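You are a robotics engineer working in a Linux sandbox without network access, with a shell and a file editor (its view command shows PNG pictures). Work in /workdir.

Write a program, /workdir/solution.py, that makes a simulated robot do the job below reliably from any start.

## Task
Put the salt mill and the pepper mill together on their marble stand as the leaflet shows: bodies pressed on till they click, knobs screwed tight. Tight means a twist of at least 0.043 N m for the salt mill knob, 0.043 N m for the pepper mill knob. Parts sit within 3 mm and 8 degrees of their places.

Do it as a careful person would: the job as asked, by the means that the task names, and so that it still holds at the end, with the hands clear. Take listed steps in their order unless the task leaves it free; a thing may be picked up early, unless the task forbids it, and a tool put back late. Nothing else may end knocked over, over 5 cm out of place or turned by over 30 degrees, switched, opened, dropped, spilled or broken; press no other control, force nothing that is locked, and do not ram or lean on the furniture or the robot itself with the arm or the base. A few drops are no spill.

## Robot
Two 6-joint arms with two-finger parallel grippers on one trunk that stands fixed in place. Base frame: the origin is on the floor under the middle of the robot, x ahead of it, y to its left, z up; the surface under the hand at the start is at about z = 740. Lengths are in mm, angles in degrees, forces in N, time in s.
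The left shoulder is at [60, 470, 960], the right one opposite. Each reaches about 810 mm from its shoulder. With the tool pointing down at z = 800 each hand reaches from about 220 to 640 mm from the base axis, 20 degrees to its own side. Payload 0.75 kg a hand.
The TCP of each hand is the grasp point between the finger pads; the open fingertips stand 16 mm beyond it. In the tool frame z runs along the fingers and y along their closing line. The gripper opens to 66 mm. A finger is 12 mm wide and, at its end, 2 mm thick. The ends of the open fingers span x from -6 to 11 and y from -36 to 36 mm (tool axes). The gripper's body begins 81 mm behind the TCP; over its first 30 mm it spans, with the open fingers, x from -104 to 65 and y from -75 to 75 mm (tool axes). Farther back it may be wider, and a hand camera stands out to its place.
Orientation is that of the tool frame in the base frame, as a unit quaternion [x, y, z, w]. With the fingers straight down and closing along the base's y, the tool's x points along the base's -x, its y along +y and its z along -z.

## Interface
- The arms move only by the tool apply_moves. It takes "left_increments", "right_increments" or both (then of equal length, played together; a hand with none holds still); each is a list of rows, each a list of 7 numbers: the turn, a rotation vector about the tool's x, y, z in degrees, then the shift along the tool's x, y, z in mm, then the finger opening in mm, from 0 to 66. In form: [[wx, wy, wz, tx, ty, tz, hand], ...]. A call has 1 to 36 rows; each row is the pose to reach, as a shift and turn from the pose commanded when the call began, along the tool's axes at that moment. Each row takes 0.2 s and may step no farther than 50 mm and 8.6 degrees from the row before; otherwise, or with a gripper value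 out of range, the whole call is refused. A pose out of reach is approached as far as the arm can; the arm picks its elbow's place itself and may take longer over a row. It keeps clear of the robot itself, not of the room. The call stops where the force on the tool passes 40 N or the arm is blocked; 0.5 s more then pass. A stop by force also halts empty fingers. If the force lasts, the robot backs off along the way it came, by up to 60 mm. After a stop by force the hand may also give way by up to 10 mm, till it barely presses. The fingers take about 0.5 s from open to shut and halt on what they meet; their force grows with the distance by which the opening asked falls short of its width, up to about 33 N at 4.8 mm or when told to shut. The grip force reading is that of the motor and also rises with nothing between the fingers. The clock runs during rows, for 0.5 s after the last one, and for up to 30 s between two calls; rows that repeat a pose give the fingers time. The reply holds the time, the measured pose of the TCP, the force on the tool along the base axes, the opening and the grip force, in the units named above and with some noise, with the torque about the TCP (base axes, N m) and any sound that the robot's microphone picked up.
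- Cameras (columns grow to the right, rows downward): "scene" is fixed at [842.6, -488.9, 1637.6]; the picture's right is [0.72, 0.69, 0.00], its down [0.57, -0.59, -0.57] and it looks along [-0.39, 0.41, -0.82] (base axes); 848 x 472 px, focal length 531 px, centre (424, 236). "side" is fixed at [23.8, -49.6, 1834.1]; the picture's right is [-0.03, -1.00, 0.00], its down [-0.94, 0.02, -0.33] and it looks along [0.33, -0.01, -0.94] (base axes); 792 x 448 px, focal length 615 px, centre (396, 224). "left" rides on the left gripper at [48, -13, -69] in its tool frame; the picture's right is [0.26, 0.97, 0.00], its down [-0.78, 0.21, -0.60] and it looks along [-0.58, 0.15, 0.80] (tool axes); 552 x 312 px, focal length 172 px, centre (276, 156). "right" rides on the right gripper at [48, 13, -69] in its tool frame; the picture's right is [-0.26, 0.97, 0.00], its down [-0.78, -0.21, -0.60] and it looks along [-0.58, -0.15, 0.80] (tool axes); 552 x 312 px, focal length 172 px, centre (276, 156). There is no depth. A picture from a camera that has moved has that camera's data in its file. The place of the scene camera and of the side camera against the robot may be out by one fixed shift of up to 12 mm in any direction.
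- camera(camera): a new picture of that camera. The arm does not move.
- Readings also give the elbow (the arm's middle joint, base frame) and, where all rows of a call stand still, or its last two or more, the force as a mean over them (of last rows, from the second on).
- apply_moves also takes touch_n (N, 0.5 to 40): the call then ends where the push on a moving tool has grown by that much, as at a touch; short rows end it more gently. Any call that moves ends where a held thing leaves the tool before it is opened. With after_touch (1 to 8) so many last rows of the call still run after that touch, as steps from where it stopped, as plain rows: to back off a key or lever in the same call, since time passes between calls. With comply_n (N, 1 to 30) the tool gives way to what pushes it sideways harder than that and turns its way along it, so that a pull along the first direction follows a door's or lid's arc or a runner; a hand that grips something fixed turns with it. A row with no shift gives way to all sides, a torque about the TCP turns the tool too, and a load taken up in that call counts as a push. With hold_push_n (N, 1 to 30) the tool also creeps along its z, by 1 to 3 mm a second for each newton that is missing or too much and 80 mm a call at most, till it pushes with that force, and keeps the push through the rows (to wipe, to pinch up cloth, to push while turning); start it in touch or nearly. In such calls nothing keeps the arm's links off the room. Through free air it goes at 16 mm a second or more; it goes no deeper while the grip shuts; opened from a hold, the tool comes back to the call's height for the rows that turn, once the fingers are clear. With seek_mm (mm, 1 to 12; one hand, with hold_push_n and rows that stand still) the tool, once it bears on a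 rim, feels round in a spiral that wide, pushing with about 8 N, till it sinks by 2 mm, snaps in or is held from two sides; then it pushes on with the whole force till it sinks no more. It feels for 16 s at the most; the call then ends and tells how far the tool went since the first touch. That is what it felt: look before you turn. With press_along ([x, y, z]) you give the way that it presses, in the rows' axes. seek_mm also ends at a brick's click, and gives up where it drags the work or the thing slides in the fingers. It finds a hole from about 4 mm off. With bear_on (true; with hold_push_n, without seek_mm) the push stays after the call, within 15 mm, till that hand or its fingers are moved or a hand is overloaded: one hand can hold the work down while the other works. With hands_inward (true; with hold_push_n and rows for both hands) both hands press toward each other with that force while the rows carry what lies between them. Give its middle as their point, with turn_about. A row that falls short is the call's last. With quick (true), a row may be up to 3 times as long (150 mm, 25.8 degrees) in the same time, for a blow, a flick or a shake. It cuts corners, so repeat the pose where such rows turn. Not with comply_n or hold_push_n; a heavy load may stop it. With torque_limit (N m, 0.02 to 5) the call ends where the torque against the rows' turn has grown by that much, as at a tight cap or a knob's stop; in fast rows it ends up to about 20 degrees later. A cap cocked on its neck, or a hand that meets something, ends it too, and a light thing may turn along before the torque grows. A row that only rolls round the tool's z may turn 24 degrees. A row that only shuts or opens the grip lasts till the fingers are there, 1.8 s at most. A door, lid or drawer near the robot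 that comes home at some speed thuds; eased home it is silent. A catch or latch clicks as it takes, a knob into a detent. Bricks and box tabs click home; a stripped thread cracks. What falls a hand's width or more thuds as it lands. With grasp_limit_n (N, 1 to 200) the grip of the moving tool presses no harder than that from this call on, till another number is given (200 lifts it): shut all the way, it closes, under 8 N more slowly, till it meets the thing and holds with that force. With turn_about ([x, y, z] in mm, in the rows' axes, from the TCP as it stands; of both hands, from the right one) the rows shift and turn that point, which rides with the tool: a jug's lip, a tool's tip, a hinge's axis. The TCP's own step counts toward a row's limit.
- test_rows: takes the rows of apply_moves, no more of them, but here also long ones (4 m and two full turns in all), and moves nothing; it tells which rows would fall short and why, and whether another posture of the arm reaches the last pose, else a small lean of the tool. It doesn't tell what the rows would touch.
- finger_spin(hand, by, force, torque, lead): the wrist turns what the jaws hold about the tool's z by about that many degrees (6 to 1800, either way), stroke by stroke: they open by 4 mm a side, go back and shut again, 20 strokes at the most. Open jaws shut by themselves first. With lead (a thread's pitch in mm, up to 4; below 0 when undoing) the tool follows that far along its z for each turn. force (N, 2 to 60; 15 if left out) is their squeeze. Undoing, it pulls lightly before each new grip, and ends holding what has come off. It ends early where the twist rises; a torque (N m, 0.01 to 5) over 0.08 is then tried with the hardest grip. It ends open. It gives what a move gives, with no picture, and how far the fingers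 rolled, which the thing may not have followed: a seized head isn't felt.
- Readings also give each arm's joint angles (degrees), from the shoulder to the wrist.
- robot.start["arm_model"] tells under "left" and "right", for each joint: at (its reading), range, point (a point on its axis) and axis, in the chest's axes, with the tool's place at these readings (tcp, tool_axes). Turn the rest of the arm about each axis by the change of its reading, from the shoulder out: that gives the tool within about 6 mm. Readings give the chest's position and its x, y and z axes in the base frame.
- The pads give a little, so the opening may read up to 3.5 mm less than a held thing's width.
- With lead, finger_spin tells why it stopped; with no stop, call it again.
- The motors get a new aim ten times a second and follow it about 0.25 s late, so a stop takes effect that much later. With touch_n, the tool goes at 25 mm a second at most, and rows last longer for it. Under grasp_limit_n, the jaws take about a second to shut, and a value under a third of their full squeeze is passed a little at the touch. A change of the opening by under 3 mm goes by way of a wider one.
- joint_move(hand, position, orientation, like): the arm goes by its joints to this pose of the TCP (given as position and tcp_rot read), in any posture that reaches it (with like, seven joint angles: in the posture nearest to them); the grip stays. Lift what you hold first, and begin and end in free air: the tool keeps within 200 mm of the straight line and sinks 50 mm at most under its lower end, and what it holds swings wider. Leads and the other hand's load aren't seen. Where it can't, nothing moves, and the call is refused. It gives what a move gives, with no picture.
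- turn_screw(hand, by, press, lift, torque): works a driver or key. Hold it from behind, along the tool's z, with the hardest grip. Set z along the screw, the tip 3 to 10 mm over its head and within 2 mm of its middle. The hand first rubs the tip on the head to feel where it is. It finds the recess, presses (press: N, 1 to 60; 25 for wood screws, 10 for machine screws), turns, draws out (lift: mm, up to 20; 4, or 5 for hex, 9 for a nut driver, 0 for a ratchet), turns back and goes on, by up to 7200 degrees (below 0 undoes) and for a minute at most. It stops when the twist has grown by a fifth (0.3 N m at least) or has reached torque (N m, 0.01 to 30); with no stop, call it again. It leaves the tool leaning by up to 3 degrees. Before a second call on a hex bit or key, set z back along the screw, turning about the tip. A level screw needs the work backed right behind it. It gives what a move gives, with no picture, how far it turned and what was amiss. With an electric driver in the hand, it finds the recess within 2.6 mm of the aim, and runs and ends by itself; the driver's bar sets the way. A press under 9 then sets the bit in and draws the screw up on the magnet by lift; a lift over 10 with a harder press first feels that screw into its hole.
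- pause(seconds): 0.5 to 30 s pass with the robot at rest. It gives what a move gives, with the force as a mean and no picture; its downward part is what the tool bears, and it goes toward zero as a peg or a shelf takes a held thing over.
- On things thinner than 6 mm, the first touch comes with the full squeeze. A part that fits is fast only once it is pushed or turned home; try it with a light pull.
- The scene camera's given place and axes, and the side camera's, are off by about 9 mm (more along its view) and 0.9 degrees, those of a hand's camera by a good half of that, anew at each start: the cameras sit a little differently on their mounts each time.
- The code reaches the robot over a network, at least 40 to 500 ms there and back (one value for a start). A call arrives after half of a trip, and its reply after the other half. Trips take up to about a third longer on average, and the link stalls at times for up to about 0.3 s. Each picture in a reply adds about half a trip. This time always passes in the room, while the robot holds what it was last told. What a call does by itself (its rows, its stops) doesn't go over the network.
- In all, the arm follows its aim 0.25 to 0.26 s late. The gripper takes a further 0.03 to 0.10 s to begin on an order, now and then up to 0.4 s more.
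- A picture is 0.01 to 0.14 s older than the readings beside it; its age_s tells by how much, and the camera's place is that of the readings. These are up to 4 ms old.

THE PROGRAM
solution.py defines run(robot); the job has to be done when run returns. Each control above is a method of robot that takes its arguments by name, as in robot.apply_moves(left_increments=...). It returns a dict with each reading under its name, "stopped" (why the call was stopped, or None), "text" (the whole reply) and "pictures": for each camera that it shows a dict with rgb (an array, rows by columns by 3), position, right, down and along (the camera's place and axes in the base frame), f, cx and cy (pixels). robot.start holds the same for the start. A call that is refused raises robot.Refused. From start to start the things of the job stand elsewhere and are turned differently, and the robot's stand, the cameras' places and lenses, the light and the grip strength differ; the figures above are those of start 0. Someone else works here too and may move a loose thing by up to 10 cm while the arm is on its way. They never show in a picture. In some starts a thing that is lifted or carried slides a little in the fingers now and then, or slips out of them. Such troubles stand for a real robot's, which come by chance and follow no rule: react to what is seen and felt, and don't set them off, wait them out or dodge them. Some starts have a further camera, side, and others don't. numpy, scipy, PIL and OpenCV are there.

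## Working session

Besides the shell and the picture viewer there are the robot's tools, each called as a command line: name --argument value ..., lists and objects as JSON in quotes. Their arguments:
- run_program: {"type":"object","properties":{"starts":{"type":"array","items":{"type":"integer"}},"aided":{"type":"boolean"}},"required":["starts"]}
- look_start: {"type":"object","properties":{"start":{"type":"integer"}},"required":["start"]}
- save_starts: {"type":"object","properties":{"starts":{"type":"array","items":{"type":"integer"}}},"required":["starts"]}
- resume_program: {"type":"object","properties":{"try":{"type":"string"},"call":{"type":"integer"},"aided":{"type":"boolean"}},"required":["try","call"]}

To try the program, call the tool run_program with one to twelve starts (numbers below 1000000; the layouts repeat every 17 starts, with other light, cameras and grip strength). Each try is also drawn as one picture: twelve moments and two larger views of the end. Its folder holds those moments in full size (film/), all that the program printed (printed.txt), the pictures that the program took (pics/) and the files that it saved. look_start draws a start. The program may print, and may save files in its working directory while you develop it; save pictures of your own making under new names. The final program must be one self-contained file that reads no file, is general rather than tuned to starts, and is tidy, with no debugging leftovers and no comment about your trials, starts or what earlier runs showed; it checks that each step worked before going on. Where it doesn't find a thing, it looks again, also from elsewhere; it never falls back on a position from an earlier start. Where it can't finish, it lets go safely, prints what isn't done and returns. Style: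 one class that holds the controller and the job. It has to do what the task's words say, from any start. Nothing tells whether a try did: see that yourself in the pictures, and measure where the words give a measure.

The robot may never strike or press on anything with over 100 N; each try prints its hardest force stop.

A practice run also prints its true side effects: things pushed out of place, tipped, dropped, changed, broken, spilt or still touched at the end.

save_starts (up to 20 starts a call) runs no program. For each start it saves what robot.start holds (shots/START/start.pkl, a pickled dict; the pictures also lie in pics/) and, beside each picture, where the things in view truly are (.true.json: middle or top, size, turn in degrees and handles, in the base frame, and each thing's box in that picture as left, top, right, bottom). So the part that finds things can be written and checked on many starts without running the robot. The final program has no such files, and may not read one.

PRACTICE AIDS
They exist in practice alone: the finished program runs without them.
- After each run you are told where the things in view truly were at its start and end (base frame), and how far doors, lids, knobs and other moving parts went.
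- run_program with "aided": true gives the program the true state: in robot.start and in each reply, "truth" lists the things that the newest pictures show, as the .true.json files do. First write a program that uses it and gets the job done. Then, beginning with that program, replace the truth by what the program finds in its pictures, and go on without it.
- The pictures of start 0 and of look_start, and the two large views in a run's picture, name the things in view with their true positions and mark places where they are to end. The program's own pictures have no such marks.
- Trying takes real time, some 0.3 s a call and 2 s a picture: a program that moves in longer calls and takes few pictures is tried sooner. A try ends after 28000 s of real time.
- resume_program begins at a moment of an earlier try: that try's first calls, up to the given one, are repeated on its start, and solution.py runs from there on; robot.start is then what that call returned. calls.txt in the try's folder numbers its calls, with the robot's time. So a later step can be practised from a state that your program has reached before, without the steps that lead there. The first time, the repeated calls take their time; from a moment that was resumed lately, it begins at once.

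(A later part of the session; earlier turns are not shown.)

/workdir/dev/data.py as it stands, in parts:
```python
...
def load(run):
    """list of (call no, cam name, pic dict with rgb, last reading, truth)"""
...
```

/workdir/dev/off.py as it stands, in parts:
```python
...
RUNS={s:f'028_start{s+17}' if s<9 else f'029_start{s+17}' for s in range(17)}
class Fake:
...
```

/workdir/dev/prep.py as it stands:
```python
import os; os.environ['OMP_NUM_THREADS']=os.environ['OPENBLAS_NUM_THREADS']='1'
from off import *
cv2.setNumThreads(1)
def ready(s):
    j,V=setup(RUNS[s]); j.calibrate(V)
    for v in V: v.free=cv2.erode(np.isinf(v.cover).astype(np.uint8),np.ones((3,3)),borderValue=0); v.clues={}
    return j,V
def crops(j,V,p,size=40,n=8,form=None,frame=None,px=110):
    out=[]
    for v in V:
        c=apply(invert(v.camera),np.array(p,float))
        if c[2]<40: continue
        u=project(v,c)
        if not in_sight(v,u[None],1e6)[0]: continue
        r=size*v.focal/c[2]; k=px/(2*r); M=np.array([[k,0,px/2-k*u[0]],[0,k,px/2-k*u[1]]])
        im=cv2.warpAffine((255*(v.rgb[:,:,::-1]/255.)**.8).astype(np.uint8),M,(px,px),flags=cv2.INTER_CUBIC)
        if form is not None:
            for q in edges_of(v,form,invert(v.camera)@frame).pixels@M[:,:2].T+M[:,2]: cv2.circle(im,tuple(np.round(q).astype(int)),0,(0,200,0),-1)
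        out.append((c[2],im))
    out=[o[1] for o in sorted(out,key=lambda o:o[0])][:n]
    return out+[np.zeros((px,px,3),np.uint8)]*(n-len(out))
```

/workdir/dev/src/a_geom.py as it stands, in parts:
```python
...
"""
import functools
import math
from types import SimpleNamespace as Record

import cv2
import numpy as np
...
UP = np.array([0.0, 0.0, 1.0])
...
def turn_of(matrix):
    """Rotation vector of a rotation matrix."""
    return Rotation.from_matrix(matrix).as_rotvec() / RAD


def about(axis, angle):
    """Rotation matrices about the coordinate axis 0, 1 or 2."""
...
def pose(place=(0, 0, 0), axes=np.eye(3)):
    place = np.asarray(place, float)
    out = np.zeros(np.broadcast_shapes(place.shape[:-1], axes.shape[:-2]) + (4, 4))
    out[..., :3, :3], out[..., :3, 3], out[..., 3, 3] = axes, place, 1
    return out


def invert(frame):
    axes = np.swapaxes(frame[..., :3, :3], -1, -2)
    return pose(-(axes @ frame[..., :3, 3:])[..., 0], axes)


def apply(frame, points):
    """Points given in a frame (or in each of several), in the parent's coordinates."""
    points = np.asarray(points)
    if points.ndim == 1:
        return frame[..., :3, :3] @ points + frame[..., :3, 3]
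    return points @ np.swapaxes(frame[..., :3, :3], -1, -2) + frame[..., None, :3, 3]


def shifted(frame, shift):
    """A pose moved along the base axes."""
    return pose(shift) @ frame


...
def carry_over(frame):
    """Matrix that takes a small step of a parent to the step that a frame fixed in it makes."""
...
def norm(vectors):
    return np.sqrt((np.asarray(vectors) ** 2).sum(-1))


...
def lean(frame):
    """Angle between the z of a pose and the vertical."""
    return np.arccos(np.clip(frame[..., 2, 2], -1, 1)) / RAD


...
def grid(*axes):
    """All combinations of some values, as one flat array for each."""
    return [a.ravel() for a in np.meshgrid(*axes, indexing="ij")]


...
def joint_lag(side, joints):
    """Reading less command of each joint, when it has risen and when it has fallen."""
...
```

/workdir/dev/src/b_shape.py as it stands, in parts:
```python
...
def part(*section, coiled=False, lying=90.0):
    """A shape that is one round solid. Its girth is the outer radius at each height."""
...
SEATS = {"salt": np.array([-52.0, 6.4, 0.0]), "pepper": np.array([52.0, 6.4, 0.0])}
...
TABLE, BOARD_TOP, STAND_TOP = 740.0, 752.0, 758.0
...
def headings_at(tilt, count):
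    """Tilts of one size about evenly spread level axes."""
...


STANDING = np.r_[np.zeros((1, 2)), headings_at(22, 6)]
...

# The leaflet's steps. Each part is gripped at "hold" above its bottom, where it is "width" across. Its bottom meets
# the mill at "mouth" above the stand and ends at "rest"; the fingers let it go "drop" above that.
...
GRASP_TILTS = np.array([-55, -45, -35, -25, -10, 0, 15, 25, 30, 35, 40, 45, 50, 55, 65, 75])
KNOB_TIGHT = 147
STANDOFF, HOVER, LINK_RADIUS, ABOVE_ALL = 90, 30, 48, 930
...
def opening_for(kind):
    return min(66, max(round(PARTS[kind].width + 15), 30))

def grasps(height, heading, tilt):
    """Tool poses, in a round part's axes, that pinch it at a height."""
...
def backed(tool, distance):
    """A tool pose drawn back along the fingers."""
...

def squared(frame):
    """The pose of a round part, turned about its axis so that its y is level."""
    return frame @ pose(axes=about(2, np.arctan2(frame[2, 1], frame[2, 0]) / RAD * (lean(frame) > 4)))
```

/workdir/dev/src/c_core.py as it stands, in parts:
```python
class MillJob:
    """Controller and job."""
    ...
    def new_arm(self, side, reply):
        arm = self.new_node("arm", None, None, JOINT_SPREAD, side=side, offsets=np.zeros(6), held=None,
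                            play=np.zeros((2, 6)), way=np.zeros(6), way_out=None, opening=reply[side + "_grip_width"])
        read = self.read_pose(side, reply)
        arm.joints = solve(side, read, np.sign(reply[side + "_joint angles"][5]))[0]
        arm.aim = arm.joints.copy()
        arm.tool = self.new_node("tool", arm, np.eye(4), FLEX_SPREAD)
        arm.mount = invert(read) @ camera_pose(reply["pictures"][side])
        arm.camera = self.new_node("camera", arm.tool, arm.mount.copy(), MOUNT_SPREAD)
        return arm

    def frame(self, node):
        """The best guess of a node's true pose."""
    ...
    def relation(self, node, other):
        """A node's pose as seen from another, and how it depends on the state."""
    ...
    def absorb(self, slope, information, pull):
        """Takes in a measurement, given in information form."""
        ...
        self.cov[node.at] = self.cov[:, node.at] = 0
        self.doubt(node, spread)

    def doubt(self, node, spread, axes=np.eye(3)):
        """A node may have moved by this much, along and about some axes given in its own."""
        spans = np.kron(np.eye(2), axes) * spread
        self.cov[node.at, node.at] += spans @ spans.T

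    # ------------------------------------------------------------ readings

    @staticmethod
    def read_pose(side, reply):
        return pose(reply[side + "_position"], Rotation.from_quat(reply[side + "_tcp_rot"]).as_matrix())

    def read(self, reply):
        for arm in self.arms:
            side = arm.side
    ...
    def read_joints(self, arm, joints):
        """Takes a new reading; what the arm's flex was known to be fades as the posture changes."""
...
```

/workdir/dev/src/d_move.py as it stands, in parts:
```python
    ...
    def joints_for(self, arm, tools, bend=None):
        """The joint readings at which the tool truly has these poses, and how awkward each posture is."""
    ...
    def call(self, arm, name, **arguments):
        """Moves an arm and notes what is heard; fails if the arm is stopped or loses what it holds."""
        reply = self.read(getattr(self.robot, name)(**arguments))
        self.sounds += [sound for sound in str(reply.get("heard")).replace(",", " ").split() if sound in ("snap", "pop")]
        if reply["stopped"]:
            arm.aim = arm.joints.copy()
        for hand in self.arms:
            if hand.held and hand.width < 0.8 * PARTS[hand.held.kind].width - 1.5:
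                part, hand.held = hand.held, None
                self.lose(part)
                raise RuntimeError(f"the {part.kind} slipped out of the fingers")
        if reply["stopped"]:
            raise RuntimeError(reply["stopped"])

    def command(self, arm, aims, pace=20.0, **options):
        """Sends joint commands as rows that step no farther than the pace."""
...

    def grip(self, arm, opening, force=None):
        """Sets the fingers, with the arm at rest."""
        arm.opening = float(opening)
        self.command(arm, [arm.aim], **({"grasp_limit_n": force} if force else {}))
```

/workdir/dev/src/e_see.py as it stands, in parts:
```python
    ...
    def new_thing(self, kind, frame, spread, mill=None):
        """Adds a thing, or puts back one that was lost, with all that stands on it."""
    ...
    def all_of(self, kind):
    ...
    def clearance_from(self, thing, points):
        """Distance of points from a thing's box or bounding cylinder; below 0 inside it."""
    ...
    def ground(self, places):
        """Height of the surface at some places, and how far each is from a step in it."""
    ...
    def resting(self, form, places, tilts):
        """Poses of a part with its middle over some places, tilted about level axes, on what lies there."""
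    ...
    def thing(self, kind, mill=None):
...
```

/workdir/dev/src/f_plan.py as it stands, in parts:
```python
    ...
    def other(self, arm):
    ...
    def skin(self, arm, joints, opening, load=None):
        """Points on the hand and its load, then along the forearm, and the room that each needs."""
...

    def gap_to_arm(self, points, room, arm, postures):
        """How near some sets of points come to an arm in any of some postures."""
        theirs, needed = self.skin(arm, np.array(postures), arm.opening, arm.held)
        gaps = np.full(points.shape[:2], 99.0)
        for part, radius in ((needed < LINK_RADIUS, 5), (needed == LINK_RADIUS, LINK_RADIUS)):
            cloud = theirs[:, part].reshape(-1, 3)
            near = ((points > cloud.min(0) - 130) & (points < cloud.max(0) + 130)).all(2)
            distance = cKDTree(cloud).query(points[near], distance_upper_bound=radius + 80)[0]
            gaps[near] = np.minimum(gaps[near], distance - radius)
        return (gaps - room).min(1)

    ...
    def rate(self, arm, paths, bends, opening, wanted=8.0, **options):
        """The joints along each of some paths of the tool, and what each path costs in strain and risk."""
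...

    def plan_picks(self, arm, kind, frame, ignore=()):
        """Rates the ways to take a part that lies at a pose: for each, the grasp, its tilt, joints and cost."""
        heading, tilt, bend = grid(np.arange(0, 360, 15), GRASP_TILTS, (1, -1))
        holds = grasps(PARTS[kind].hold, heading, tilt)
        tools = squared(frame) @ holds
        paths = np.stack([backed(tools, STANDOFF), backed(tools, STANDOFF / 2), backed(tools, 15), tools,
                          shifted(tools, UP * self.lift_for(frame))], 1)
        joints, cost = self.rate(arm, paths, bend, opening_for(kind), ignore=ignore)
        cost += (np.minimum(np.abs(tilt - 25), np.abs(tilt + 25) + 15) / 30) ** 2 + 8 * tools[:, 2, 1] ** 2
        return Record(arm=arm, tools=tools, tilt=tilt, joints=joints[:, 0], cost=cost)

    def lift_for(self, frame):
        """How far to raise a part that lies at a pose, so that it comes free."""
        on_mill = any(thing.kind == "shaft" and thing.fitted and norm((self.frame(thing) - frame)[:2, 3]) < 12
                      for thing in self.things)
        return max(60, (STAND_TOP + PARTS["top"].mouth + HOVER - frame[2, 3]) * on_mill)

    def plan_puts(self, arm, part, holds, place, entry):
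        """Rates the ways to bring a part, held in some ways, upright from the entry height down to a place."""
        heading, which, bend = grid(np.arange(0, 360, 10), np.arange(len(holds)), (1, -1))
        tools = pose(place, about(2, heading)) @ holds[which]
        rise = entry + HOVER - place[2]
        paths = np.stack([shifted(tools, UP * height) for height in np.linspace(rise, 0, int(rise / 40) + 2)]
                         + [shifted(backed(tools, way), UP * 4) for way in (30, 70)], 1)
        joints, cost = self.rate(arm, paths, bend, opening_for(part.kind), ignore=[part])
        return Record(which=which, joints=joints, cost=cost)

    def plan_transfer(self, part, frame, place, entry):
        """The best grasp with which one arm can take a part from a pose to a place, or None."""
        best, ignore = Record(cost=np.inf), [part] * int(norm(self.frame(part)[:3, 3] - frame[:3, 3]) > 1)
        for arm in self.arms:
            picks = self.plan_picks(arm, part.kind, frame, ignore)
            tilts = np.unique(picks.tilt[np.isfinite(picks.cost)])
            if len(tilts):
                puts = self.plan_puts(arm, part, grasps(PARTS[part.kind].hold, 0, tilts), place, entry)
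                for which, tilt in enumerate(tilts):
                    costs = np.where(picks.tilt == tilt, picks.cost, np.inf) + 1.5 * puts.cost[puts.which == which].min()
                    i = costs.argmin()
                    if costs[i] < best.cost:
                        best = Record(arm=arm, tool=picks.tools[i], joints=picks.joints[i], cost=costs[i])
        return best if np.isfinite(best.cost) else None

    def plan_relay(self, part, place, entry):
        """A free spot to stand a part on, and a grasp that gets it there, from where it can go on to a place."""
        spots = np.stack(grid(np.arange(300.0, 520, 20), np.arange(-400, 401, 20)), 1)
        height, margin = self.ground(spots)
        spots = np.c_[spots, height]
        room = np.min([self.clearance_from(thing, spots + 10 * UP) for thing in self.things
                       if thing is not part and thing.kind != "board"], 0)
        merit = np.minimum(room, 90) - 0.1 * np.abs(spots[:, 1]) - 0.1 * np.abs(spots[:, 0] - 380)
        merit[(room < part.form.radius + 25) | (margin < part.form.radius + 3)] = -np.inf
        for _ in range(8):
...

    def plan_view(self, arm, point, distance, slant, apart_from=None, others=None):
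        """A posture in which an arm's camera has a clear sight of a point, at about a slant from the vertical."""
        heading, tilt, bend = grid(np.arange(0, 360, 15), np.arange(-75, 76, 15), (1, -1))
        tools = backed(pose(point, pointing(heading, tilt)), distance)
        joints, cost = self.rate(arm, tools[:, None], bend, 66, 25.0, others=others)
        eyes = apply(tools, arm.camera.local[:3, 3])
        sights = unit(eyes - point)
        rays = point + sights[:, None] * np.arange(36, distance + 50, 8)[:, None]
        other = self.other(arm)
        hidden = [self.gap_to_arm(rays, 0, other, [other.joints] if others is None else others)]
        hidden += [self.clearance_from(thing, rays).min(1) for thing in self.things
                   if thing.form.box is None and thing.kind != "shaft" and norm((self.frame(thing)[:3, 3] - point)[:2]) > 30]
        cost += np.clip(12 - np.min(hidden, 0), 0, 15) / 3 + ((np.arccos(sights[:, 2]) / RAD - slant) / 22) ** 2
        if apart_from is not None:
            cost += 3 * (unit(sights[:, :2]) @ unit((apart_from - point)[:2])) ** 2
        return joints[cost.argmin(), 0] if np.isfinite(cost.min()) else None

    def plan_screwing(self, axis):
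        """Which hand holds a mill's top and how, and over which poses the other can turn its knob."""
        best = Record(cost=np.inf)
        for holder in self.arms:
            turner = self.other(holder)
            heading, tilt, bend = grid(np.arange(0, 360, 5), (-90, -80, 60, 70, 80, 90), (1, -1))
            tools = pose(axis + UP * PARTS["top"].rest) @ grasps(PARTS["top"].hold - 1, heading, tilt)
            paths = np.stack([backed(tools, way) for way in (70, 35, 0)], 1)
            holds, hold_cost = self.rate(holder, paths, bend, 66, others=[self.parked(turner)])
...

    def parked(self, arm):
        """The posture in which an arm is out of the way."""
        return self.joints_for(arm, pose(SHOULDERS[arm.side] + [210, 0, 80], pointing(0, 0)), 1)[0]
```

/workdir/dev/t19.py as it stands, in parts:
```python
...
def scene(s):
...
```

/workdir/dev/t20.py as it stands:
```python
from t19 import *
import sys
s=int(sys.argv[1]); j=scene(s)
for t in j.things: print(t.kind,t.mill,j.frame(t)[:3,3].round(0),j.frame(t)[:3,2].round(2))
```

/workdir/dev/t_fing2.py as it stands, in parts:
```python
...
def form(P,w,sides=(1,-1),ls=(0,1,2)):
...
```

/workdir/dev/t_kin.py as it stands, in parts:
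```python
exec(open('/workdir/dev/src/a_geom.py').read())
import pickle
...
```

```bash
cd /workdir/dev; cat > t22.py <<'E'
from t19 import *
import sys
s=int(sys.argv[1]); j=scene(s); M=sys.argv[2]
st=j.thing('stand'); done=False
for k,P in PARTS.items():
    for m in SEATS:
        t=j.thing(k,m); ax=apply(j.frame(st),SEATS[m]); place=ax+UP*(P.rest+P.drop)
        t.local=pose(ax+UP*P.rest); t.fitted=True
        if (k,m)==('knob',M): done=True; break
    if done: break
print('axis',ax,'all',[apply(j.frame(st),v) for v in SEATS.values()],'leaflet',j.frame(j.thing('leaflet'))[:3,3])
axis=ax
for holder in j.arms:
    turner=j.other(holder)
    heading, tilt, bend = grid(np.arange(0, 360, 5), (-90, -80, 60, 70, 80, 90), (1, -1))
    tools = pose(axis + UP * PARTS["top"].rest) @ grasps(PARTS["top"].hold - 1, heading, tilt)
    paths = np.stack([backed(tools, way) for way in (70, 35, 0)], 1)
    holds, hc = j.rate(holder, paths, bend, 66, others=[j.parked(turner)])
    q,sn=j.joints_for(holder,paths,bend[:,None]); sn=sn.max(1)
    print(holder.side,'hold',[(int(heading[i]),int(tilt[i]),int(bend[i]),float(hc[i].round(1))) for i in np.argsort(hc)[:8] if np.isfinite(hc[i])])
    print(holder.side,'strain',[(int(heading[i]),int(tilt[i]),int(bend[i]),float(sn[i].round(1)),int(q[i,2,4])) for i in np.argsort(sn)[:12] if np.isfinite(sn[i])])
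    tilt, bend, heading = grid(np.arange(-60, 76, 7.5), (1, -1), np.arange(180, -180, -7.5))
    turns = pose(axis + UP * KNOB_TIGHT) @ grasps(PARTS["knob"].hold + 1, heading, tilt)
    paths = np.stack([backed(turns, 50), turns], 1)
    joints, fc = j.rate(turner, paths, bend, opening_for("knob"), others=[j.parked(holder)])
    print(turner.side,'turn',np.isfinite(fc).sum(),[(int(heading[i]),int(tilt[i]),int(bend[i]),float(fc[i].round(1))) for i in np.argsort(fc)[:8] if np.isfinite(fc[i])])
E
OMP_NUM_THREADS=1 python t22.py 8 salt; cat /tmp/p1.txt /tmp/p2.txt
```

```text
axis [508.57 152.13 756.91] all [array([508.57, 152.13, 756.91]), array([507.73,  48.13, 756.57])] leaflet [627.61  97.64 742.8 ]
left hold [(250, 60, 1, 0.3), (255, 60, 1, 0.3), (260, 60, 1, 0.4), (25, 60, 1, 0.4), (265, 60, 1, 0.4), (250, 70, 1, 0.4), (20, 60, 1, 0.4), (270, 60, 1, 0.4)]
left strain [(40, 60, 1, 0.3, 81), (250, 60, 1, 0.3, 80), (35, 60, 1, 0.3, 76), (255, 60, 1, 0.3, 75), (30, 60, 1, 0.4, 70), (260, 60, 1, 0.4, 70), (25, 60, 1, 0.4, 65), (265, 60, 1, 0.4, 65), (40, 70, 1, 0.4, 85), (250, 70, 1, 0.4, 84), (20, 60, 1, 0.4, 60), (35, 70, 1, 0.4, 80)]
right turn 23 [(-120, -60, 1, 3.6), (-135, -60, 1, 3.6), (37, 75, 1, 4.3), (37, 67, 1, 4.4), (-142, -60, 1, 4.7), (52, 60, 1, 4.7), (30, 75, 1, 4.7), (45, 60, 1, 4.8)]
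right hold []
right strain [(55, 90, -1, 2.6, -29), (50, 90, -1, 2.7, -29), (60, 90, -1, 2.7, -29), (45, 90, -1, 2.9, -30), (240, -90, -1, 2.9, -30), (65, 90, -1, 3.0, -31), (225, -90, -1, 3.1, -30), (245, -90, -1, 3.3, -31), (40, 90, -1, 3.4, -32), (220, -80, -1, 3.7, -22), (40, 80, -1, 3.7, -22), (250, -80, -1, 3.8, -24)]
left turn 826 [(165, -15, 1, 0.4), (120, -15, 1, 0.4), (172, -15, 1, 0.4), (112, -15, 1, 0.4), (180, -15, 1, 0.4), (105, -15, 1, 0.4), (-172, -15, 1, 0.4), (97, -15, 1, 0.4)]
1 76s  Sfo:r15/1 Pfo:r35/2 Ssh:l30/0 Psh:r30/2 Sri:l45/3 RELAY Pri:r25/2 Ssp:l35/1 Psp:r50/5 Sbo:r40/1 Pbo:r65/4 Sbu:r25/1 Pbu:r40/2 Sto:l35/0 Pto:r45/1 Skn:l35/1 [turn r t30 82° hold t90 c7] Pkn:r40/2 [turn l t45 75° hold t80 c8]
10 109s  Sfo:l25/1 Pfo:r15/1 Ssh:l30/0 Psh:r25/0 Sri:l55/2 FAIL Ssp:l40/1 Psp:r40/1 Sbo:l40/1 Pbo:r25/0 Sbu:l35/2 FAIL Sto:l35/0 Pto:r25/0 Skn:l30/1 [turn r t38 82° hold t80 c7] Pkn:r15/1 [turn r t30 67° hold t80 c8]
```

```bash
cd /workdir/dev; cat /tmp/p1.txt /tmp/p2.txt; sed -n 128,142p src/b_shape.py
```

```text
1 76s  Sfo:r15/1 Pfo:r35/2 Ssh:l30/0 Psh:r30/2 Sri:l45/3 RELAY Pri:r25/2 Ssp:l35/1 Psp:r50/5 Sbo:r40/1 Pbo:r65/4 Sbu:r25/1 Pbu:r40/2 Sto:l35/0 Pto:r45/1 Skn:l35/1 [turn r t30 82° hold t90 c7] Pkn:r40/2 [turn l t45 75° hold t80 c8]
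2 113s  Sfo:l35/1 Pfo:r35/2 Ssh:l25/0 Psh:r25/0 RELAY Sri:l25/4 Pri:r45/3 Ssp:l40/2 FAIL Sbo:l25/0 Pbo:r25/0 Sbu:l15/1 Pbu:r15/1 Sto:l25/0 Pto:r25/0 Skn:l25/1 [turn r t15 135° hold t80 c4] Pkn:r15/1 [turn r t22 105° hold t70 c6]
4 54s  Sfo:l15/1 Pfo:r25/1 Ssh:l25/0 Psh:r30/0 Sri:l30/4 Pri:r45/3 Ssp:l40/1 Psp:r40/1 Sbo:l30/0 Pbo:r40/1 Sbu:l25/1 Pbu:l35/2 Sto:l25/0 Pto:r35/0 Skn:l25/2 [turn l t38 45° hold t80 c14] Pkn:r35/1 [turn l t38 67° hold t80 c8]
5 61s  Sfo:l35/1 Pfo:r45/6 Ssh:l35/0 Psh:r50/3 Sri:r45/4 Pri:l45/3 Ssp:r40/1 Psp:r50/5 Sbo:l50/1 Pbo:r65/4 Sbu:r35/2 Pbu:r50/5 Sto:l40/1 Pto:r50/3 Skn:l40/2 [turn l t45 52° hold t90 c10] Pkn:r50/3 [turn l t38 60° hold t80 c9]
6 74s  Sfo:l25/1 Pfo:r30/0 Ssh:l25/0 Psh:r25/0 Sri:l50/3 Pri:r45/3 Ssp:l35/7 Psp:r40/1 Sbo:l35/1 Pbo:r35/0 Sbu:l35/2 Pbu:r25/1 Sto:l30/0 Pto:r30/0 Skn:l30/1 [turn l t38 97° hold t80 c6] Pkn:r25/1 [turn r t30 105° hold t80 c6]
7 55s  Sfo:l15/1 Pfo:r40/3 Ssh:l25/0 Psh:r45/1 Sri:l45/2 Pri:r45/4 Ssp:l40/1 Psp:l40/2 Sbo:l25/0 Pbo:r55/3 Sbu:l15/1 Pbu:r45/3 Sto:l25/0 Pto:r45/1 Skn:l25/1 [turn l t23 120° hold t80 c5] Pkn:r45/2 [turn l t30 82° hold t80 c7]
9 60s  Sfo:l25/0 Pfo:r25/1 Ssh:l25/0 Psh:r30/0 Sri:l55/3 Pri:r45/3 Ssp:l40/1 Psp:r40/1 Sbo:l30/0 Pbo:r40/1 Sbu:l25/1 Pbu:r35/2 Sto:l25/0 Pto:r35/0 FAIL [turn l t38 52° hold t80 c10] Pkn:l40/2 [turn r t45 45° hold t90 c11]
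10 109s  Sfo:l25/1 Pfo:r15/1 Ssh:l30/0 Psh:r25/0 Sri:l55/2 FAIL Ssp:l40/1 Psp:r40/1 Sbo:l40/1 Pbo:r25/0 Sbu:l35/2 FAIL Sto:l35/0 Pto:r25/0 Skn:l30/1 [turn r t38 82° hold t80 c7] Pkn:r15/1 [turn r t30 67° hold t80 c8]
11 109s  Sfo:l15/1 Pfo:r25/1 Ssh:l25/0 Psh:r25/0 Sri:l45/2 Pri:r45/2 Ssp:l40/1 FAIL Sbo:l25/0 Pbo:r35/1 Sbu:l45/2 Pbu:r25/2 Sto:l25/0 Pto:r30/0 Skn:l25/1 [turn l t8 135° hold t90 c4] Pkn:l25/1 [turn l t30 112° hold t80 c5]
12 99s  Sfo:l25/1 Pfo:r15/1 Ssh:l30/0 Psh:r25/0 Sri:l40/6 Pri:r45/3 Ssp:r40/1 Psp:r40/1 FAIL Pbo:r25/0 Sbu:l35/2 Pbu:r25/1 Sto:l35/0 Pto:r25/0 Skn:r25/1 [turn r t38 112° hold t80 c6] Pkn:r15/1 [turn r t30 127° hold t80 c5]
13 67s  FAIL Pfo:r15/1 Ssh:l25/0 Psh:r25/0 Sri:r45/3 Pri:r45/3 Ssp:l40/1 Psp:r35/4 Sbo:l35/1 Pbo:r30/0 Sbu:l35/2 Pbu:r25/1 Sto:l35/0 Pto:r25/0 Skn:l30/1 [turn r t38 82° hold t80 c7] Pkn:r25/1 [turn r t38 45° hold t80 c12]
14 58s  Sfo:l15/1 Pfo:l25/1 Ssh:l25/0 Psh:r40/1 Sri:l30/5 RELAY Pri:r35/7 Ssp:l40/1 Psp:r40/2 Sbo:l25/0 Pbo:r50/2 Sbu:l25/1 Pbu:l25/2 Sto:l25/0 Pto:r45/1 Skn:l25/0 SCREWFAIL FAIL [turn l t30 82° hold t90 c7]
15 68s  Sfo:l15/1 Pfo:r15/0 Ssh:l25/0 Psh:r25/0 Sri:l45/3 Pri:r30/4 Ssp:l40/1 Psp:r30/5 Sbo:l50/2 Pbo:r45/1 Sbu:r25/2 Pbu:r25/1 Sto:l25/0 Pto:r25/0 Skn:l25/1 [turn r t30 135° hold t80 c4] Pkn:l35/2 [turn l t38 90° hold t80 c8]
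    rays, far = unit(eye - points), norm(eye - points)
    middle, size = UP * solid.height / 2, np.hypot(solid.radius, solid.height / 2) + 1
    nearest = ((middle - points) * rays).sum(1)
    hidden = (norm(points + nearest[:, None] * rays - middle) < size) & (nearest > -size)
    if hidden.any():
        steps = nearest[hidden, None] + np.arange(-size, size, 1.8)
        inside = within(solid.husk, points[hidden, None] + steps[..., None] * rays[hidden, None])
        hidden[hidden] = (inside & (steps > 3) & (steps < far[hidden, None])).any(1)
    return hidden


def loft(*levels):
    """Corners of a convex piece of the gripper, from rectangles (z, x from, x to, y from, y to)."""
    return np.array([(x, y, z) for z, *spans in levels for x in spans[:2] for y in spans[2:]], float)
```

```bash
cd /workdir/dev; cp -r src /tmp/src_bak1; python - <<'E'
import re
p='src/f_plan.py'; s=open(p).read()
a=s.index('    def plan_picks('); b=s.index('    def plan_view(')
s=s[:a]+'''    def lift_for(self, frame):
        """How far to raise a part that lies at a pose, so that it comes free."""
        on_mill = any(shaft.fitted and norm((self.frame(shaft) - frame)[:2, 3]) < 12 for shaft in self.all_of("shaft"))
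        return max(60, (STAND_TOP + ROD_TIP + HOVER - frame[2, 3]) * on_mill)

    def rate_picks(self, arm, part, tools, bends, lift, ignore=()):
        """Rates tool poses for taking a part; the first posture of each is at the standoff."""
        paths = [backed(tools, way) for way in (STANDOFF, STANDOFF / 2, 15, 0)] + [shifted(tools, UP * lift)]
        joints, cost = self.rate(arm, np.stack(paths, 1), bends, opening_for(part.kind), ignore=ignore)
        return joints, cost + 8 * tools[:, 2, 1] ** 2

    def plan_puts(self, arm, part, holds, goal, rise):
        """Rates the ways to lower a part, held in some ways, from a height onto a goal."""
        spin, which, bend = grid(np.arange(0, 360, 10), np.arange(len(holds)), (1, -1))
        tools = squared(goal) @ pose(axes=about(2, spin)) @ holds[which]
        paths = [shifted(tools, UP * height) for height in np.linspace(rise, 0, int(rise / 40) + 2)]
        joints, cost = self.rate(arm, np.stack(paths + retreat_from(tools), 1), bend, opening_for(part.kind),
                                 ignore=[part])
        return Record(which=which, joints=joints, cost=cost + 8 * tools[:, 2, 1] ** 2)

    def plan_transfer(self, part, frame, goal, rise, tilts=GRASP_TILTS):
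        """The best grasp with which one arm can take a part from a pose to a goal, and its cost."""
        best, height = Record(cost=np.inf), PARTS[part.kind].hold
        pinches = np.array([apply(end, UP * height) for end in (frame, goal)])
        shallow = np.clip(10.5 - pinches[:, 2] + self.ground(pinches)[0], 0, 5).max()
        heading, tilt, bend = grid(np.arange(0, 360, 15), tilts, (1, -1))
        tools = backed(squared(frame) @ grasps(height, heading, tilt), shallow)
        ignore = [] if np.allclose(frame, self.frame(part)) else [part]
        for arm in self.arms:
            joints, cost = self.rate_picks(arm, part, tools, bend, self.lift_for(frame), ignore)
            total = cost + (np.minimum(np.abs(tilt - 25), np.abs(tilt + 25) + 15) / 30) ** 2
            able = np.unique(tilt[total < min(total.min() + 12, best.cost)])
            if len(able):
                puts = self.plan_puts(arm, part, backed(grasps(height, 0, able), shallow), goal, rise)
                onward = dict(zip(able, (puts.cost[puts.which == which].min() for which in range(len(able)))))
                total += [1.5 * onward.get(angle, np.inf) for angle in tilt]
                i = total.argmin()
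                if total[i] < best.cost:
                    best = Record(arm=arm, hold=invert(frame) @ tools[i], joints=joints[i, 0], cost=total[i],
                                  pick_cost=cost[i])
        return best

    def free_spots(self, part):
        """Places where a part can be set down, the handiest first."""
        spots = np.stack(grid(np.arange(300.0, 520, 20), np.arange(-400, 401, 20)), 1)
        height, margin = self.ground(spots)
        spots = np.c_[spots, height]
        room = np.min([self.clearance_from(thing, spots + 10 * UP) - 30 * (thing.kind == "stand")
                       for thing in self.things if thing is not part and thing.kind != "board"], 0)
        merit = np.minimum(room, 90) - 0.1 * np.abs(spots[:, 1]) - 0.1 * np.abs(spots[:, 0] - 380)
        merit[(room < part.form.radius + 15) | (margin < part.form.radius + 4)] = -np.inf
        while np.isfinite(merit.max()):
            spot = spots[merit.argmax()]
            merit[norm(spots - spot) < 70] = -np.inf
            yield spot

    def plan_relay(self, part, goal, rise):
        """A pose on a free spot from which a part can go on to a goal, and the grasp that gets it there.

        The part is stood up if that can be done; else it is laid down so that its top is easier to get at.
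        """
        frame, best = self.frame(part), (np.inf, None, None)
        for tilts in (STANDING[:1], headings_at(90, 4)):
            for spot in itertools.islice(self.free_spots(part), 10):
                for stop in self.resting(part.form, np.tile(spot[:2], (len(tilts), 1)), tilts):
                    onward = self.plan_transfer(part, stop, goal, rise).cost
                    if onward < best[0]:
                        plan = self.plan_transfer(part, frame, stop, HOVER, ALL_TILTS if tilts.any() else GRASP_TILTS)
                        if plan.cost + onward < best[0]:
                            best = (plan.cost + onward, plan, stop)
                        if not np.isfinite(plan.cost):
                            break
                if best[0] < 20:
                    return best[1:]
            if best[1]:
                return best[1:]
        raise RuntimeError(f"there is no way to bring the {part.kind} to its place")

'''+s[b:]
open(p,'w').write(s)

p='src/b_shape.py'; s=open(p).read()
a=s.index("# The leaflet's steps."); b=s.index('PINCH = ')
s=s[:a]+'''# The leaflet's steps. Each part is gripped at "hold" above its bottom, where it is "width" across. The other heights
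# are those of its bottom above the stand: it ends at "rest", the fingers let it go at "release", and the free hand
# looks at "watch". On its way down it passes "gates": a height, what it meets there, and how far off it may be.
ROD_TIP, ROD_SHOULDER = 157, 140
PARTS = {
    "foot": Record(hold=13, width=53.1, rest=0, release=2.8, watch=10, gates=[(5, "stand", 0.5)]),
    "shaft": Record(hold=80, width=5.0, rest=2, release=2, watch=20, gates=[(9.5, "foot", 0.35)]),
    "ring": Record(hold=11, width=32.9, rest=10, release=27, watch=30, gates=[(ROD_TIP, "shaft", 4)]),
    "spring": Record(hold=13, width=11.9, rest=23, release=37, watch=157,
                     gates=[(ROD_TIP, "shaft", 1.2), (ROD_SHOULDER, "shaft", 0.8)]),
    "body": Record(hold=88, width=49.0, rest=12, release=12, watch=30,
                   gates=[(ROD_TIP, "shaft", 5), (28, "foot", 1.5), (18, "foot", 0.6)]),
    "bush": Record(hold=14, width=36.7, rest=105, release=108.5, watch=140,
                   gates=[(ROD_TIP, "shaft", 0.8), (ROD_SHOULDER, "shaft", 0.8), (112, "body", 0.8)]),
    "top": Record(hold=18, width=50.6, rest=113, release=113, watch=145,
                  gates=[(ROD_TIP, "shaft", 0.7), (ROD_SHOULDER, "shaft", 0.7)]),
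    "knob": Record(hold=11, width=16.0, rest=152, release=152, watch=157, gates=[(ROD_TIP, "shaft", 0.45)]),
}
'''+s[b:]
s=s.replace('''KNOB_TIGHT = 147''','''ALL_TILTS = np.array([-135, -120, -105, -90, -60, 60, 90, 105, 120, 135])
KNOB_TIGHT = 147''')
s=s.replace('''def squared(frame):''','''def retreat_from(tool):
    """The poses by which open fingers leave a part that they have put down."""
    return [shifted(backed(tool, way), UP * 4) for way in (30, 70)]


def squared(frame):''')
open(p,'w').write(s)

p='src/a_geom.py'; s=open(p).read()
s=s.replace('import functools\nimport math\n','import functools\nimport itertools\nimport math\nimport re\n')
open(p,'w').write(s)

p='src/d_move.py'; s=open(p).read()
s=s.replace('''[sound for sound in str(reply.get("heard")).replace(",", " ").split() if sound in ("snap", "pop")]''','''re.findall("snap|pop", str(reply.get("heard")))''')
s=s.replace('''    def grip(self''','''    def relax(self, arm):
        """Takes the push off an arm without moving it."""
        arm.way = np.zeros(6)
        self.command(arm, [arm.joints - (joint_lag(arm.side, arm.joints) + arm.play).mean(0)])

    def grip(self''')
open(p,'w').write(s)

p='src/c_core.py'; s=open(p).read()
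a=s.index('    def doubt('); b=s.index('    # ------------------------------------------------------------ readings')
s=s[:a]+'''    def doubt(self, node, spread, pivot=np.eye(4)):
        """A node may have moved by this much, along and about the axes of a pivot given in its own frame."""
        spans = carry_over(invert(pivot)) * spread
        self.cov[node.at, node.at] += spans @ spans.T

    def centre_on(self, node, other, height, spread):
        """Takes in that the axes of two round things meet at a height above the origin of the first."""
        local, slope = self.relation(node, other)
        rows = (local[:3, :3] @ carry_over(pose(UP * height))[:3] @ slope)[:2]
        self.absorb(rows, np.eye(2) / spread ** 2, -apply(local, UP * height)[:2] / spread ** 2)

'''+s[b:]
s=s.replace('way_out=None,','way_out=[], span=66,')
open(p,'w').write(s)
E
cat > t19.py <<'E'
from prep import *
def scene(s):
    r=Fake(); D=load(RUNS[0]); r.start=dict(D[0][3]); r.start['pictures']={c:p for i,c,p,l,T in D if i==0}
    j=MillJob(r); j.floor=TABLE
    for k,m,f in pickle.load(open(f'/tmp/lay{s}.pkl','rb'))['things']: j.new_thing(k,f,[1]*6,m)
    for a in j.arms: j.read_joints(a,j.parked(a))
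    return j
def tl(pl): return np.degrees(np.arccos(-pl.hold[2,2]))*(1 if pl.hold[2,0]<=0 else -1)
def dry(j,only=None):
    st=j.thing('stand'); out=''
    for k,P in PARTS.items():
        for m in SEATS:
            t=j.thing(k,m); ax=apply(j.frame(st),SEATS[m]); goal=pose(ax+UP*P.release); rise=P.gates[0][0]-P.release+HOVER
            if only is None or k in only:
              pl=j.plan_transfer(t,j.frame(t),goal,rise)
              if pl.cost>30:
                try:
                    pl,stop=j.plan_relay(t,goal,rise); out+=' RELAY(%s %s%.0f/%.0f lean%.0f)'%(stop[:2,3].round(),pl.arm.side[0],tl(pl),pl.cost,lean(stop))
                    t.local=stop; pl=j.plan_transfer(t,j.frame(t),goal,rise)
                except RuntimeError: out+=' FAIL'+m+k
              if pl.cost<np.inf: out+=' %s%s:%s%.0f/%.0f'%(m[0].upper(),k[:2],pl.arm.side[0],tl(pl),pl.cost)
            t.local=pose(ax+UP*P.rest); t.fitted=True
            if k=='knob' and (only is None or 'screw' in only):
                try: b=j.plan_screwing(ax); out+=' [turn %s t%d %d° hold t%d c%.0f]'%(b.turner.side[0],180.5-lean(b.turns[0]),b.sweep,180.5-lean(b.hold),b.cost)
                except RuntimeError: out+=' SCREWFAIL'
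    return out
if __name__=='__main__':
  for a in sys.argv[1:]:
    s,*only=a.split(':'); t=time.time(); o=dry(scene(int(s)),only or None); print(s,'%.0fs'%(time.time()-t),o,flush=True)
E
(python t19.py 2:spring:ring 12:body > /tmp/p1.txt 2>&1 &) ; python t19.py 11:spring 3:body; sleep 20; cat /tmp/p1.txt
```

```text
11 7s  Ssp:l40/1 Psp:r75/6
3 47s  Sbo:l50/2 RELAY([ 380. -190.] r105/8 lean90) Pbo:r45/1
2 57s  RELAY([500.   0.] l25/5 lean0) Sri:l30/4 Pri:r45/3 Ssp:l40/2 FAILpepperspring
```

```bash
cd /workdir/dev; python - <<'E'
p='src/f_plan.py'; s=open(p).read()
a=s.index('    def plan_screwing('); b=s.index('    def parked(')
s=s[:a]+'''    def plan_screwing(self, top):
        """Which hand holds a mill's top and how, and through which grasps the other can turn its knob."""
        best, frame = Record(cost=np.inf), self.frame(top)
        for holder in self.arms:
            turner = self.other(holder)
            heading, tilt, bend = grid(np.arange(0, 360, 5), (-90, -80, -70, 60, 70, 80, 90), (1, -1))
            holds = grasps(PARTS["top"].hold - 1, heading, tilt)
            paths = np.stack([backed(frame @ holds, way) for way in (70, 35, 0)], 1)
            hold_joints, hold_cost = self.rate(holder, paths, bend, 62, others=[self.parked(turner)])
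            hold_cost += (90 - np.abs(tilt)) / 15
            tilt, bend, heading = grid(np.arange(-75, 76, 7.5), (1, -1), np.arange(360, 0, -7.5))
            turns = grasps(KNOB_TIGHT - PARTS["top"].rest + PARTS["knob"].hold + 1, heading, tilt)
            paths = np.stack([backed(frame @ turns, 50), frame @ turns], 1)
            joints, free_cost = self.rate(turner, paths, bend, opening_for("knob"), others=[self.parked(holder)])
            able = np.flatnonzero(np.isfinite(free_cost))
            points, room = self.skin(turner, joints[able, 1], opening_for("knob"))
            for _ in range(10):
                i, cost = hold_cost.argmin(), free_cost.copy()
                if hold_cost[i] >= best.cost or not len(able):
                    break
                gaps = self.gap_to_arm(points, room, holder, [hold_joints[i, 2]], PARTS["top"].width)
                cost[able] += np.where(gaps > 3, np.maximum(1 - gaps / 15, 0) ** 2, np.inf)
                for steps in range(2, 17):
                    first = np.arange(len(cost))[:, None]
                    runs = first - first % 48 + (first + np.arange(steps + 1)) % 48
                    total = hold_cost[i] + cost[runs].max(1) + 50 / steps
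                    total[np.abs(np.diff(joints[runs, 1], axis=1)).max((1, 2)) > 25] = np.inf
                    if total.min() < best.cost:
                        run = runs[total.argmin()]
                        best = Record(cost=total.min(), holder=holder, hold=holds[i], hold_joints=hold_joints[i, 0],
                                      turns=turns[run], turn_joints=joints[run[0], 0], sweep=7.5 * steps)
                hold_cost[norm(turn_of(holds[:, :3, :3] @ holds[i, :3, :3].T)) < 19] = np.inf
        if not np.isfinite(best.cost):
            raise RuntimeError("the hands cannot reach top and knob together")
        return best

'''+s[b:]
s=s.replace('''    def gap_to_arm(self, points, room, arm, postures):''','''    def gap_to_arm(self, points, room, arm, postures, opening=None):''')
s=s.replace('''np.array(postures), arm.opening, arm.held)''','''np.array(postures), opening or arm.width, arm.held)''')
open(p,'w').write(s)
p='t19.py'; s=open(p).read()
s=s.replace("b=j.plan_screwing(ax); out+=' [turn %s t%d %d° hold t%d c%.0f]'%(b.turner.side[0],180.5-lean(b.turns[0]),b.sweep,180.5-lean(b.hold),b.cost)","b=j.plan_screwing(j.thing('top',m)); out+=' [hold %s t%.0f turn t%.0f %d° c%.0f]'%(b.holder.side[0],tl(b),tl(Record(hold=b.turns[0])),b.sweep,b.cost)")
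open(p,'w').write(s)
E
cat /tmp/p1.txt; python t20.py 2 | grep -E "spring|stand|leaf|board|ring"; python t20.py 12 | grep -E "body|stand|leaf|board"; python t19.py 8:screw 14:screw 4:screw 9:screw
```

```text
2 57s  RELAY([500.   0.] l25/5 lean0) Sri:l30/4 Pri:r45/3 Ssp:l40/2 FAILpepperspring
12 46s  RELAY([400. 110.] l105/7 lean90) Sbo:l-45/2 Pbo:r25/0
board None [ 448. -313.  752.] [-0. -0.  1.]
board None [448. 225. 752.] [ 0. -0.  1.]
leaflet None [616. -28. 745.] [0.49 0.01 0.87]
stand None [325. -53. 757.] [-0. -0.  1.]
ring pepper [ 548. -140.  740.] [-0. -0.  1.]
ring salt [312. 242. 740.] [-0. -0.  1.]
spring salt [499. 239. 753.] [-0. -0.  1.]
spring pepper [ 579. -346.  747.] [-0.17 -0.99 -0.  ]
board None [ 401. -314.  752.] [-0. -0.  1.]
board None [394. 223. 752.] [ 0. -0.  1.]
leaflet None [573. -48. 745.] [ 0.48 -0.02  0.88]
stand None [416.   1. 758.] [-0.01  0.    1.  ]
body pepper [ 569. -370.  740.] [0. 0. 1.]
body salt [555. 345. 766.] [ 1.   -0.04 -0.02]
8 23s  [hold l t90 turn t-68 15° c31] [hold r t-90 turn t30 90° c7]
14 28s  [hold l t90 turn t-75 15° c35] [hold r t-90 turn t30 97° c6]
4 35s  [hold r t-80 turn t-38 45° c15] [hold r t-90 turn t38 67° c8]
9 25s  [hold r t-90 turn t15 97° c8] [hold r t90 turn t38 90° c10]
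```

```bash
cd /workdir/dev; cat > t23.py <<'E'
from prep import *
j,V=ready(2)
for t in j.truth:
    if 'spring' in t['name']: print(t)
for b in j.all_of('board'): print(j.frame(b).round(2))
sp=[t for t in j.truth if 'spring' in t['name'] and t['centre'][1]<-200][0]
rows=[np.hstack(crops(j,V,sp['centre'],size=35,n=5,px=220))]
j,V=ready(10)
for t in j.truth:
    if t['tilt']>5: print(t)
sp=[t for t in j.truth if 'ring' in t['name'] and t['tilt']>50][0]
rows.append(np.hstack(crops(j,V,sp['centre'],size=45,n=5,px=220)))
cv2.imwrite('/workdir/v/a.png',np.vstack(rows))
E
python t23.py
```

```text
{'name': 'mill spring', 'centre': [504.0, 239.0, 763.0], 'size': [12.0, 12.0, 22.0], 'yaw': -179.0, 'tilt': 0, 'foot_top_z': [752.0, 774.0]}
{'name': 'mill spring', 'centre': [583.0, -357.0, 746.0], 'size': [12.0, 12.0, 22.0], 'yaw': -13.0, 'tilt': 90, 'foot_top_z': [740.0, 752.0]}
[[  -0.     -1.     -0.    447.84]
 [   1.     -0.     -0.   -313.25]
 [   0.     -0.      1.    752.15]
 [   0.      0.      0.      1.  ]]
[[ -0.    -1.     0.   447.97]
 [  1.    -0.    -0.   225.26]
 [  0.     0.     1.   751.83]
 [  0.     0.     0.     1.  ]]
{'name': 'mill bush', 'centre': [589.0, 350.0, 750.0], 'size': [38.0, 38.0, 16.0], 'yaw': -40.0, 'tilt': 11, 'foot_top_z': [737.0, 763.0]}
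{'name': 'pepper burr ring', 'centre': [596.0, -379.0, 757.0], 'size': [34.0, 34.0, 18.0], 'yaw': 92.0, 'tilt': 90, 'foot_top_z': [738.0, 776.0]}
```

View /workdir/v/a.png

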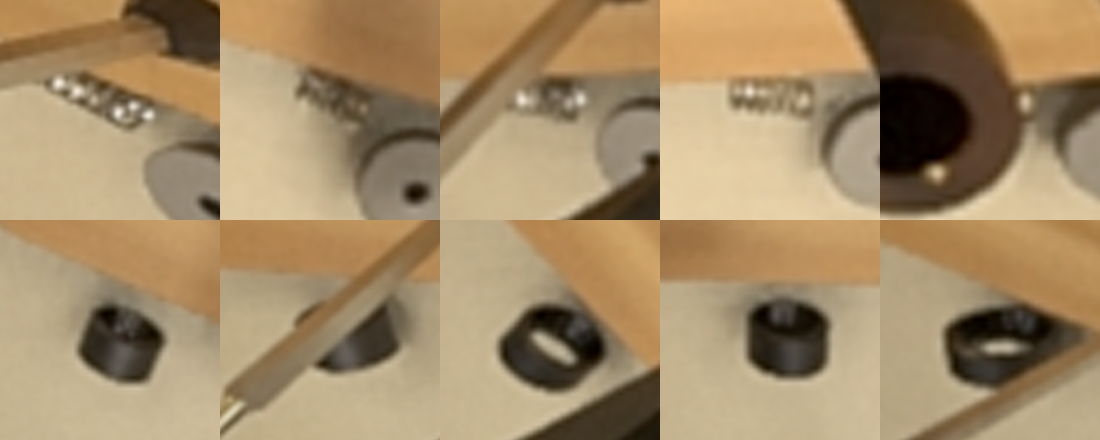

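```bash
cd /workdir/dev; python - <<'E'
p='src/f_plan.py'; s=open(p).read()
a=s.index('    def plan_screwing('); b=s.index('    def parked(')
s=s[:a]+'''    def rate_holds(self, arm, top, kind):
        """Rates grasps all round a mill's top or knob, given in the top's axes, in the order that tightens."""
        spec = SCREWING[kind]
        tilt, bend, heading = grid(spec.tilts, (1, -1), spec.sense * STROKE_STEP * np.arange(360 / STROKE_STEP))
        holds = grasps(spec.height, heading, tilt)
        paths = np.stack([backed(self.frame(top) @ holds, way) for way in (70, 35, 0)], 1)
        joints, cost = self.rate(arm, paths, bend, spec.opening, others=[self.parked(self.other(arm))])
        return Record(arm=arm, kind=kind, holds=holds, joints=joints, cost=cost + spec.flat * (90 - np.abs(tilt)))

    def plan_screwing(self, top):
        """How one hand holds a mill's top or knob still, and through which grasps the other turns the other part."""
        best, ring = Record(cost=np.inf), round(360 / STROKE_STEP)
        for arm in self.arms:
            hands = [self.rate_holds(arm, top, "top"), self.rate_holds(self.other(arm), top, "knob")]
            for still, moving in (hands, hands[::-1]):
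                able, first = np.flatnonzero(np.isfinite(moving.cost)), np.arange(len(moving.cost))[:, None]
                points, room = self.skin(moving.arm, moving.joints[able, -1], SCREWING[moving.kind].opening)
                choice = still.cost + 6 * (still.kind == "knob")
                for _ in range(10):
                    i, cost = choice.argmin(), moving.cost.copy()
                    if choice[i] >= best.cost or not len(able):
                        break
                    gaps = self.gap_to_arm(points, room, still.arm, [still.joints[i, -1]], PARTS[still.kind].width)
                    cost[able] += np.where(gaps > 3, np.maximum(1 - gaps / 15, 0) ** 2, np.inf)
                    for steps in range(2, 17):
                        runs = first - first % ring + (first + np.arange(steps + 1)) % ring
                        total = choice[i] + cost[runs].max(1) + 50 / steps
                        total[np.abs(np.diff(moving.joints[runs, -1], axis=1)).max((1, 2)) > 25] = np.inf
                        if total.min() < best.cost:
                            run = runs[total.argmin()]
                            best = Record(cost=total.min(), stroke=moving.holds[run], hands=[
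                                Record(arm=hand.arm, kind=hand.kind, hold=hand.holds[k], joints=hand.joints[k, 0])
                                for hand, k in ((still, i), (moving, run[0]))])
                    choice[norm(turn_of(still.holds[:, :3, :3] @ still.holds[i, :3, :3].T)) < 19] = np.inf
        if not np.isfinite(best.cost):
            raise RuntimeError("the hands cannot reach top and knob together")
        return best

'''+s[b:]
s=s.replace('''    def rate_picks(self, arm, part, tools, bends, lift, ignore=()):''','''    def rate_picks(self, arm, tools, bends, opening, lift, ignore=()):''')
s=s.replace('''np.stack(paths, 1), bends, opening_for(part.kind), ignore=ignore)
        return joints, cost + 8''','''np.stack(paths, 1), bends, opening, ignore=ignore)
        return joints, cost + 8''')
s=s.replace('''        for arm in self.arms:
            joints, cost = self.rate_picks(arm, part, tools, bend, self.lift_for(frame), ignore)
            total = cost + (np''','''        narrow = min(PARTS[part.kind].width + 7, 66)
        for opening, arm in itertools.product((opening_for(part.kind), narrow), self.arms):
            if opening == narrow and best.cost < 9:
                break
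            joints, cost = self.rate_picks(arm, tools, bend, opening, self.lift_for(frame), ignore)
            total = cost + (np''')
s=s.replace('''                    best = Record(arm=arm, hold=invert(frame) @ tools[i], joints=joints[i, 0], cost=total[i],
                                  pick_cost=cost[i])''','''                    best = Record(arm=arm, hold=invert(frame) @ tools[i], joints=joints[i, 0], opening=opening,
                                  cost=total[i], pick_cost=cost[i])''')
open(p,'w').write(s)
p='src/b_shape.py'; s=open(p).read()
s=s.replace('''KNOB_TIGHT = 147
''','''# How top and knob are gripped to screw them together; heights are above the top's bottom.
SCREWING = {"top": Record(height=17, tilts=(-90, -80, -70, 60, 70, 80, 90), flat=0.07, sense=1, opening=62, force=20),
            "knob": Record(height=46, tilts=np.arange(-75, 76, 7.5), flat=0, sense=-1, opening=28, force=15)}
STROKE_STEP = 7.5
''')
open(p,'w').write(s)
p='t19.py'; s=open(p).read()
s=s.replace("out+=' [hold %s t%.0f turn t%.0f %d° c%.0f]'%(b.holder.side[0],tl(b),tl(Record(hold=b.turns[0])),b.sweep,b.cost)","out+=' [hold %s %s t%.0f turn t%.0f %d° c%.0f]'%(b.hands[0].kind,b.hands[0].arm.side[0],tl(b.hands[0]),tl(b.hands[1]),7.5*(len(b.stroke)-1),b.cost)")
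open(p,'w').write(s)
E
(python t19.py 2:spring:ring 9:screw > /tmp/p1.txt 2>&1 &) ; python t19.py 8:screw 14:screw 4:screw; cat /tmp/p1.txt
```

```text
8 29s  [hold knob r t-60 turn t90 75° c17] [hold top r t-90 turn t30 90° c7]
14 28s  [hold knob r t-60 turn t90 75° c17] [hold top r t-90 turn t30 105° c7]
4 34s  [hold knob r t-52 turn t90 75° c14] [hold top r t-90 turn t45 75° c8]
2 57s  RELAY([500.   0.] l25/5 lean0) Sri:l30/4 Pri:r45/3 Ssp:l40/2 FAILpepperspring
```

```bash
cd /workdir/dev; cat /tmp/p1.txt; cat > t24.py <<'E'
from t19 import *
s=int(sys.argv[1]); j=scene(s); K,M=sys.argv[2:4]; op=float(sys.argv[4])
st=j.thing('stand'); done=False
for k,P in PARTS.items():
    for m in SEATS:
        t=j.thing(k,m); ax=apply(j.frame(st),SEATS[m])
        if (k,m)==(K,M): done=True; break
        t.local=pose(ax+UP*P.rest); t.fitted=True
    if done: break
if len(sys.argv)>5: t.local=shifted(t.local,eval(sys.argv[5]))
fr=j.frame(t); pin=apply(fr,UP*P.hold); sh=float(np.clip(10.5-pin[2]+j.ground(pin[None])[0],0,5)[0]); print('pinch',pin,'shallow',sh,'axis',ax)
heading,tilt,bend=grid(np.arange(0,360,15),np.unique(np.r_[GRASP_TILTS,ALL_TILTS]),(1,-1))
tools=backed(squared(fr)@grasps(P.hold,heading,tilt),sh)
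names=['floor','self','arm']+[(x.mill or '-')[0]+x.kind for x in j.things]
for a in j.arms:
    q,c=j.joints_for(a,tools,bend); ok=np.flatnonzero(np.isfinite(c))
    if not len(ok): continue
    g=j.gaps(a,q[ok],op)
    for i in np.argsort(-g.min(1))[:7]: print(a.side,heading[ok[i]],tilt[ok[i]],bend[ok[i]],'%.1f'%c[ok[i]],[(names[n],round(float(g[i,n]),1)) for n in np.argsort(g[i])[:3]])
E
python t24.py 2 spring pepper 19
```

```text
2 57s  RELAY([500.   0.] l25/5 lean0) Sri:l30/4 Pri:r45/3 Ssp:l40/2 FAILpepperspring
9 39s  [hold top r t-80 turn t-38 52° c10] [hold top r t90 turn t38 90° c10]
pinch [ 577.26 -358.4   747.13] shallow 3.374823286148626 axis [ 331.9  -104.84  757.27]
right 180 90 1 0.0 [('-board', -3.4), ('floor', 3.9), ('pspring', 4.5)]
right 0 -90 1 0.0 [('-board', -3.6), ('floor', 3.9), ('pspring', 4.5)]
right 165 50 -1 2.6 [('-board', -3.7), ('floor', -1.4), ('pknob', 1.7)]
right 165 50 1 0.5 [('-board', -3.7), ('floor', -1.4), ('pknob', 1.7)]
right 165 55 -1 2.6 [('-board', -3.7), ('floor', -0.6), ('pspring', 4.0)]
right 165 55 1 0.4 [('-board', -3.7), ('floor', -0.6), ('pspring', 4.0)]
right 165 60 -1 2.7 [('-board', -3.7), ('floor', -0.5), ('pspring', 4.0)]
```

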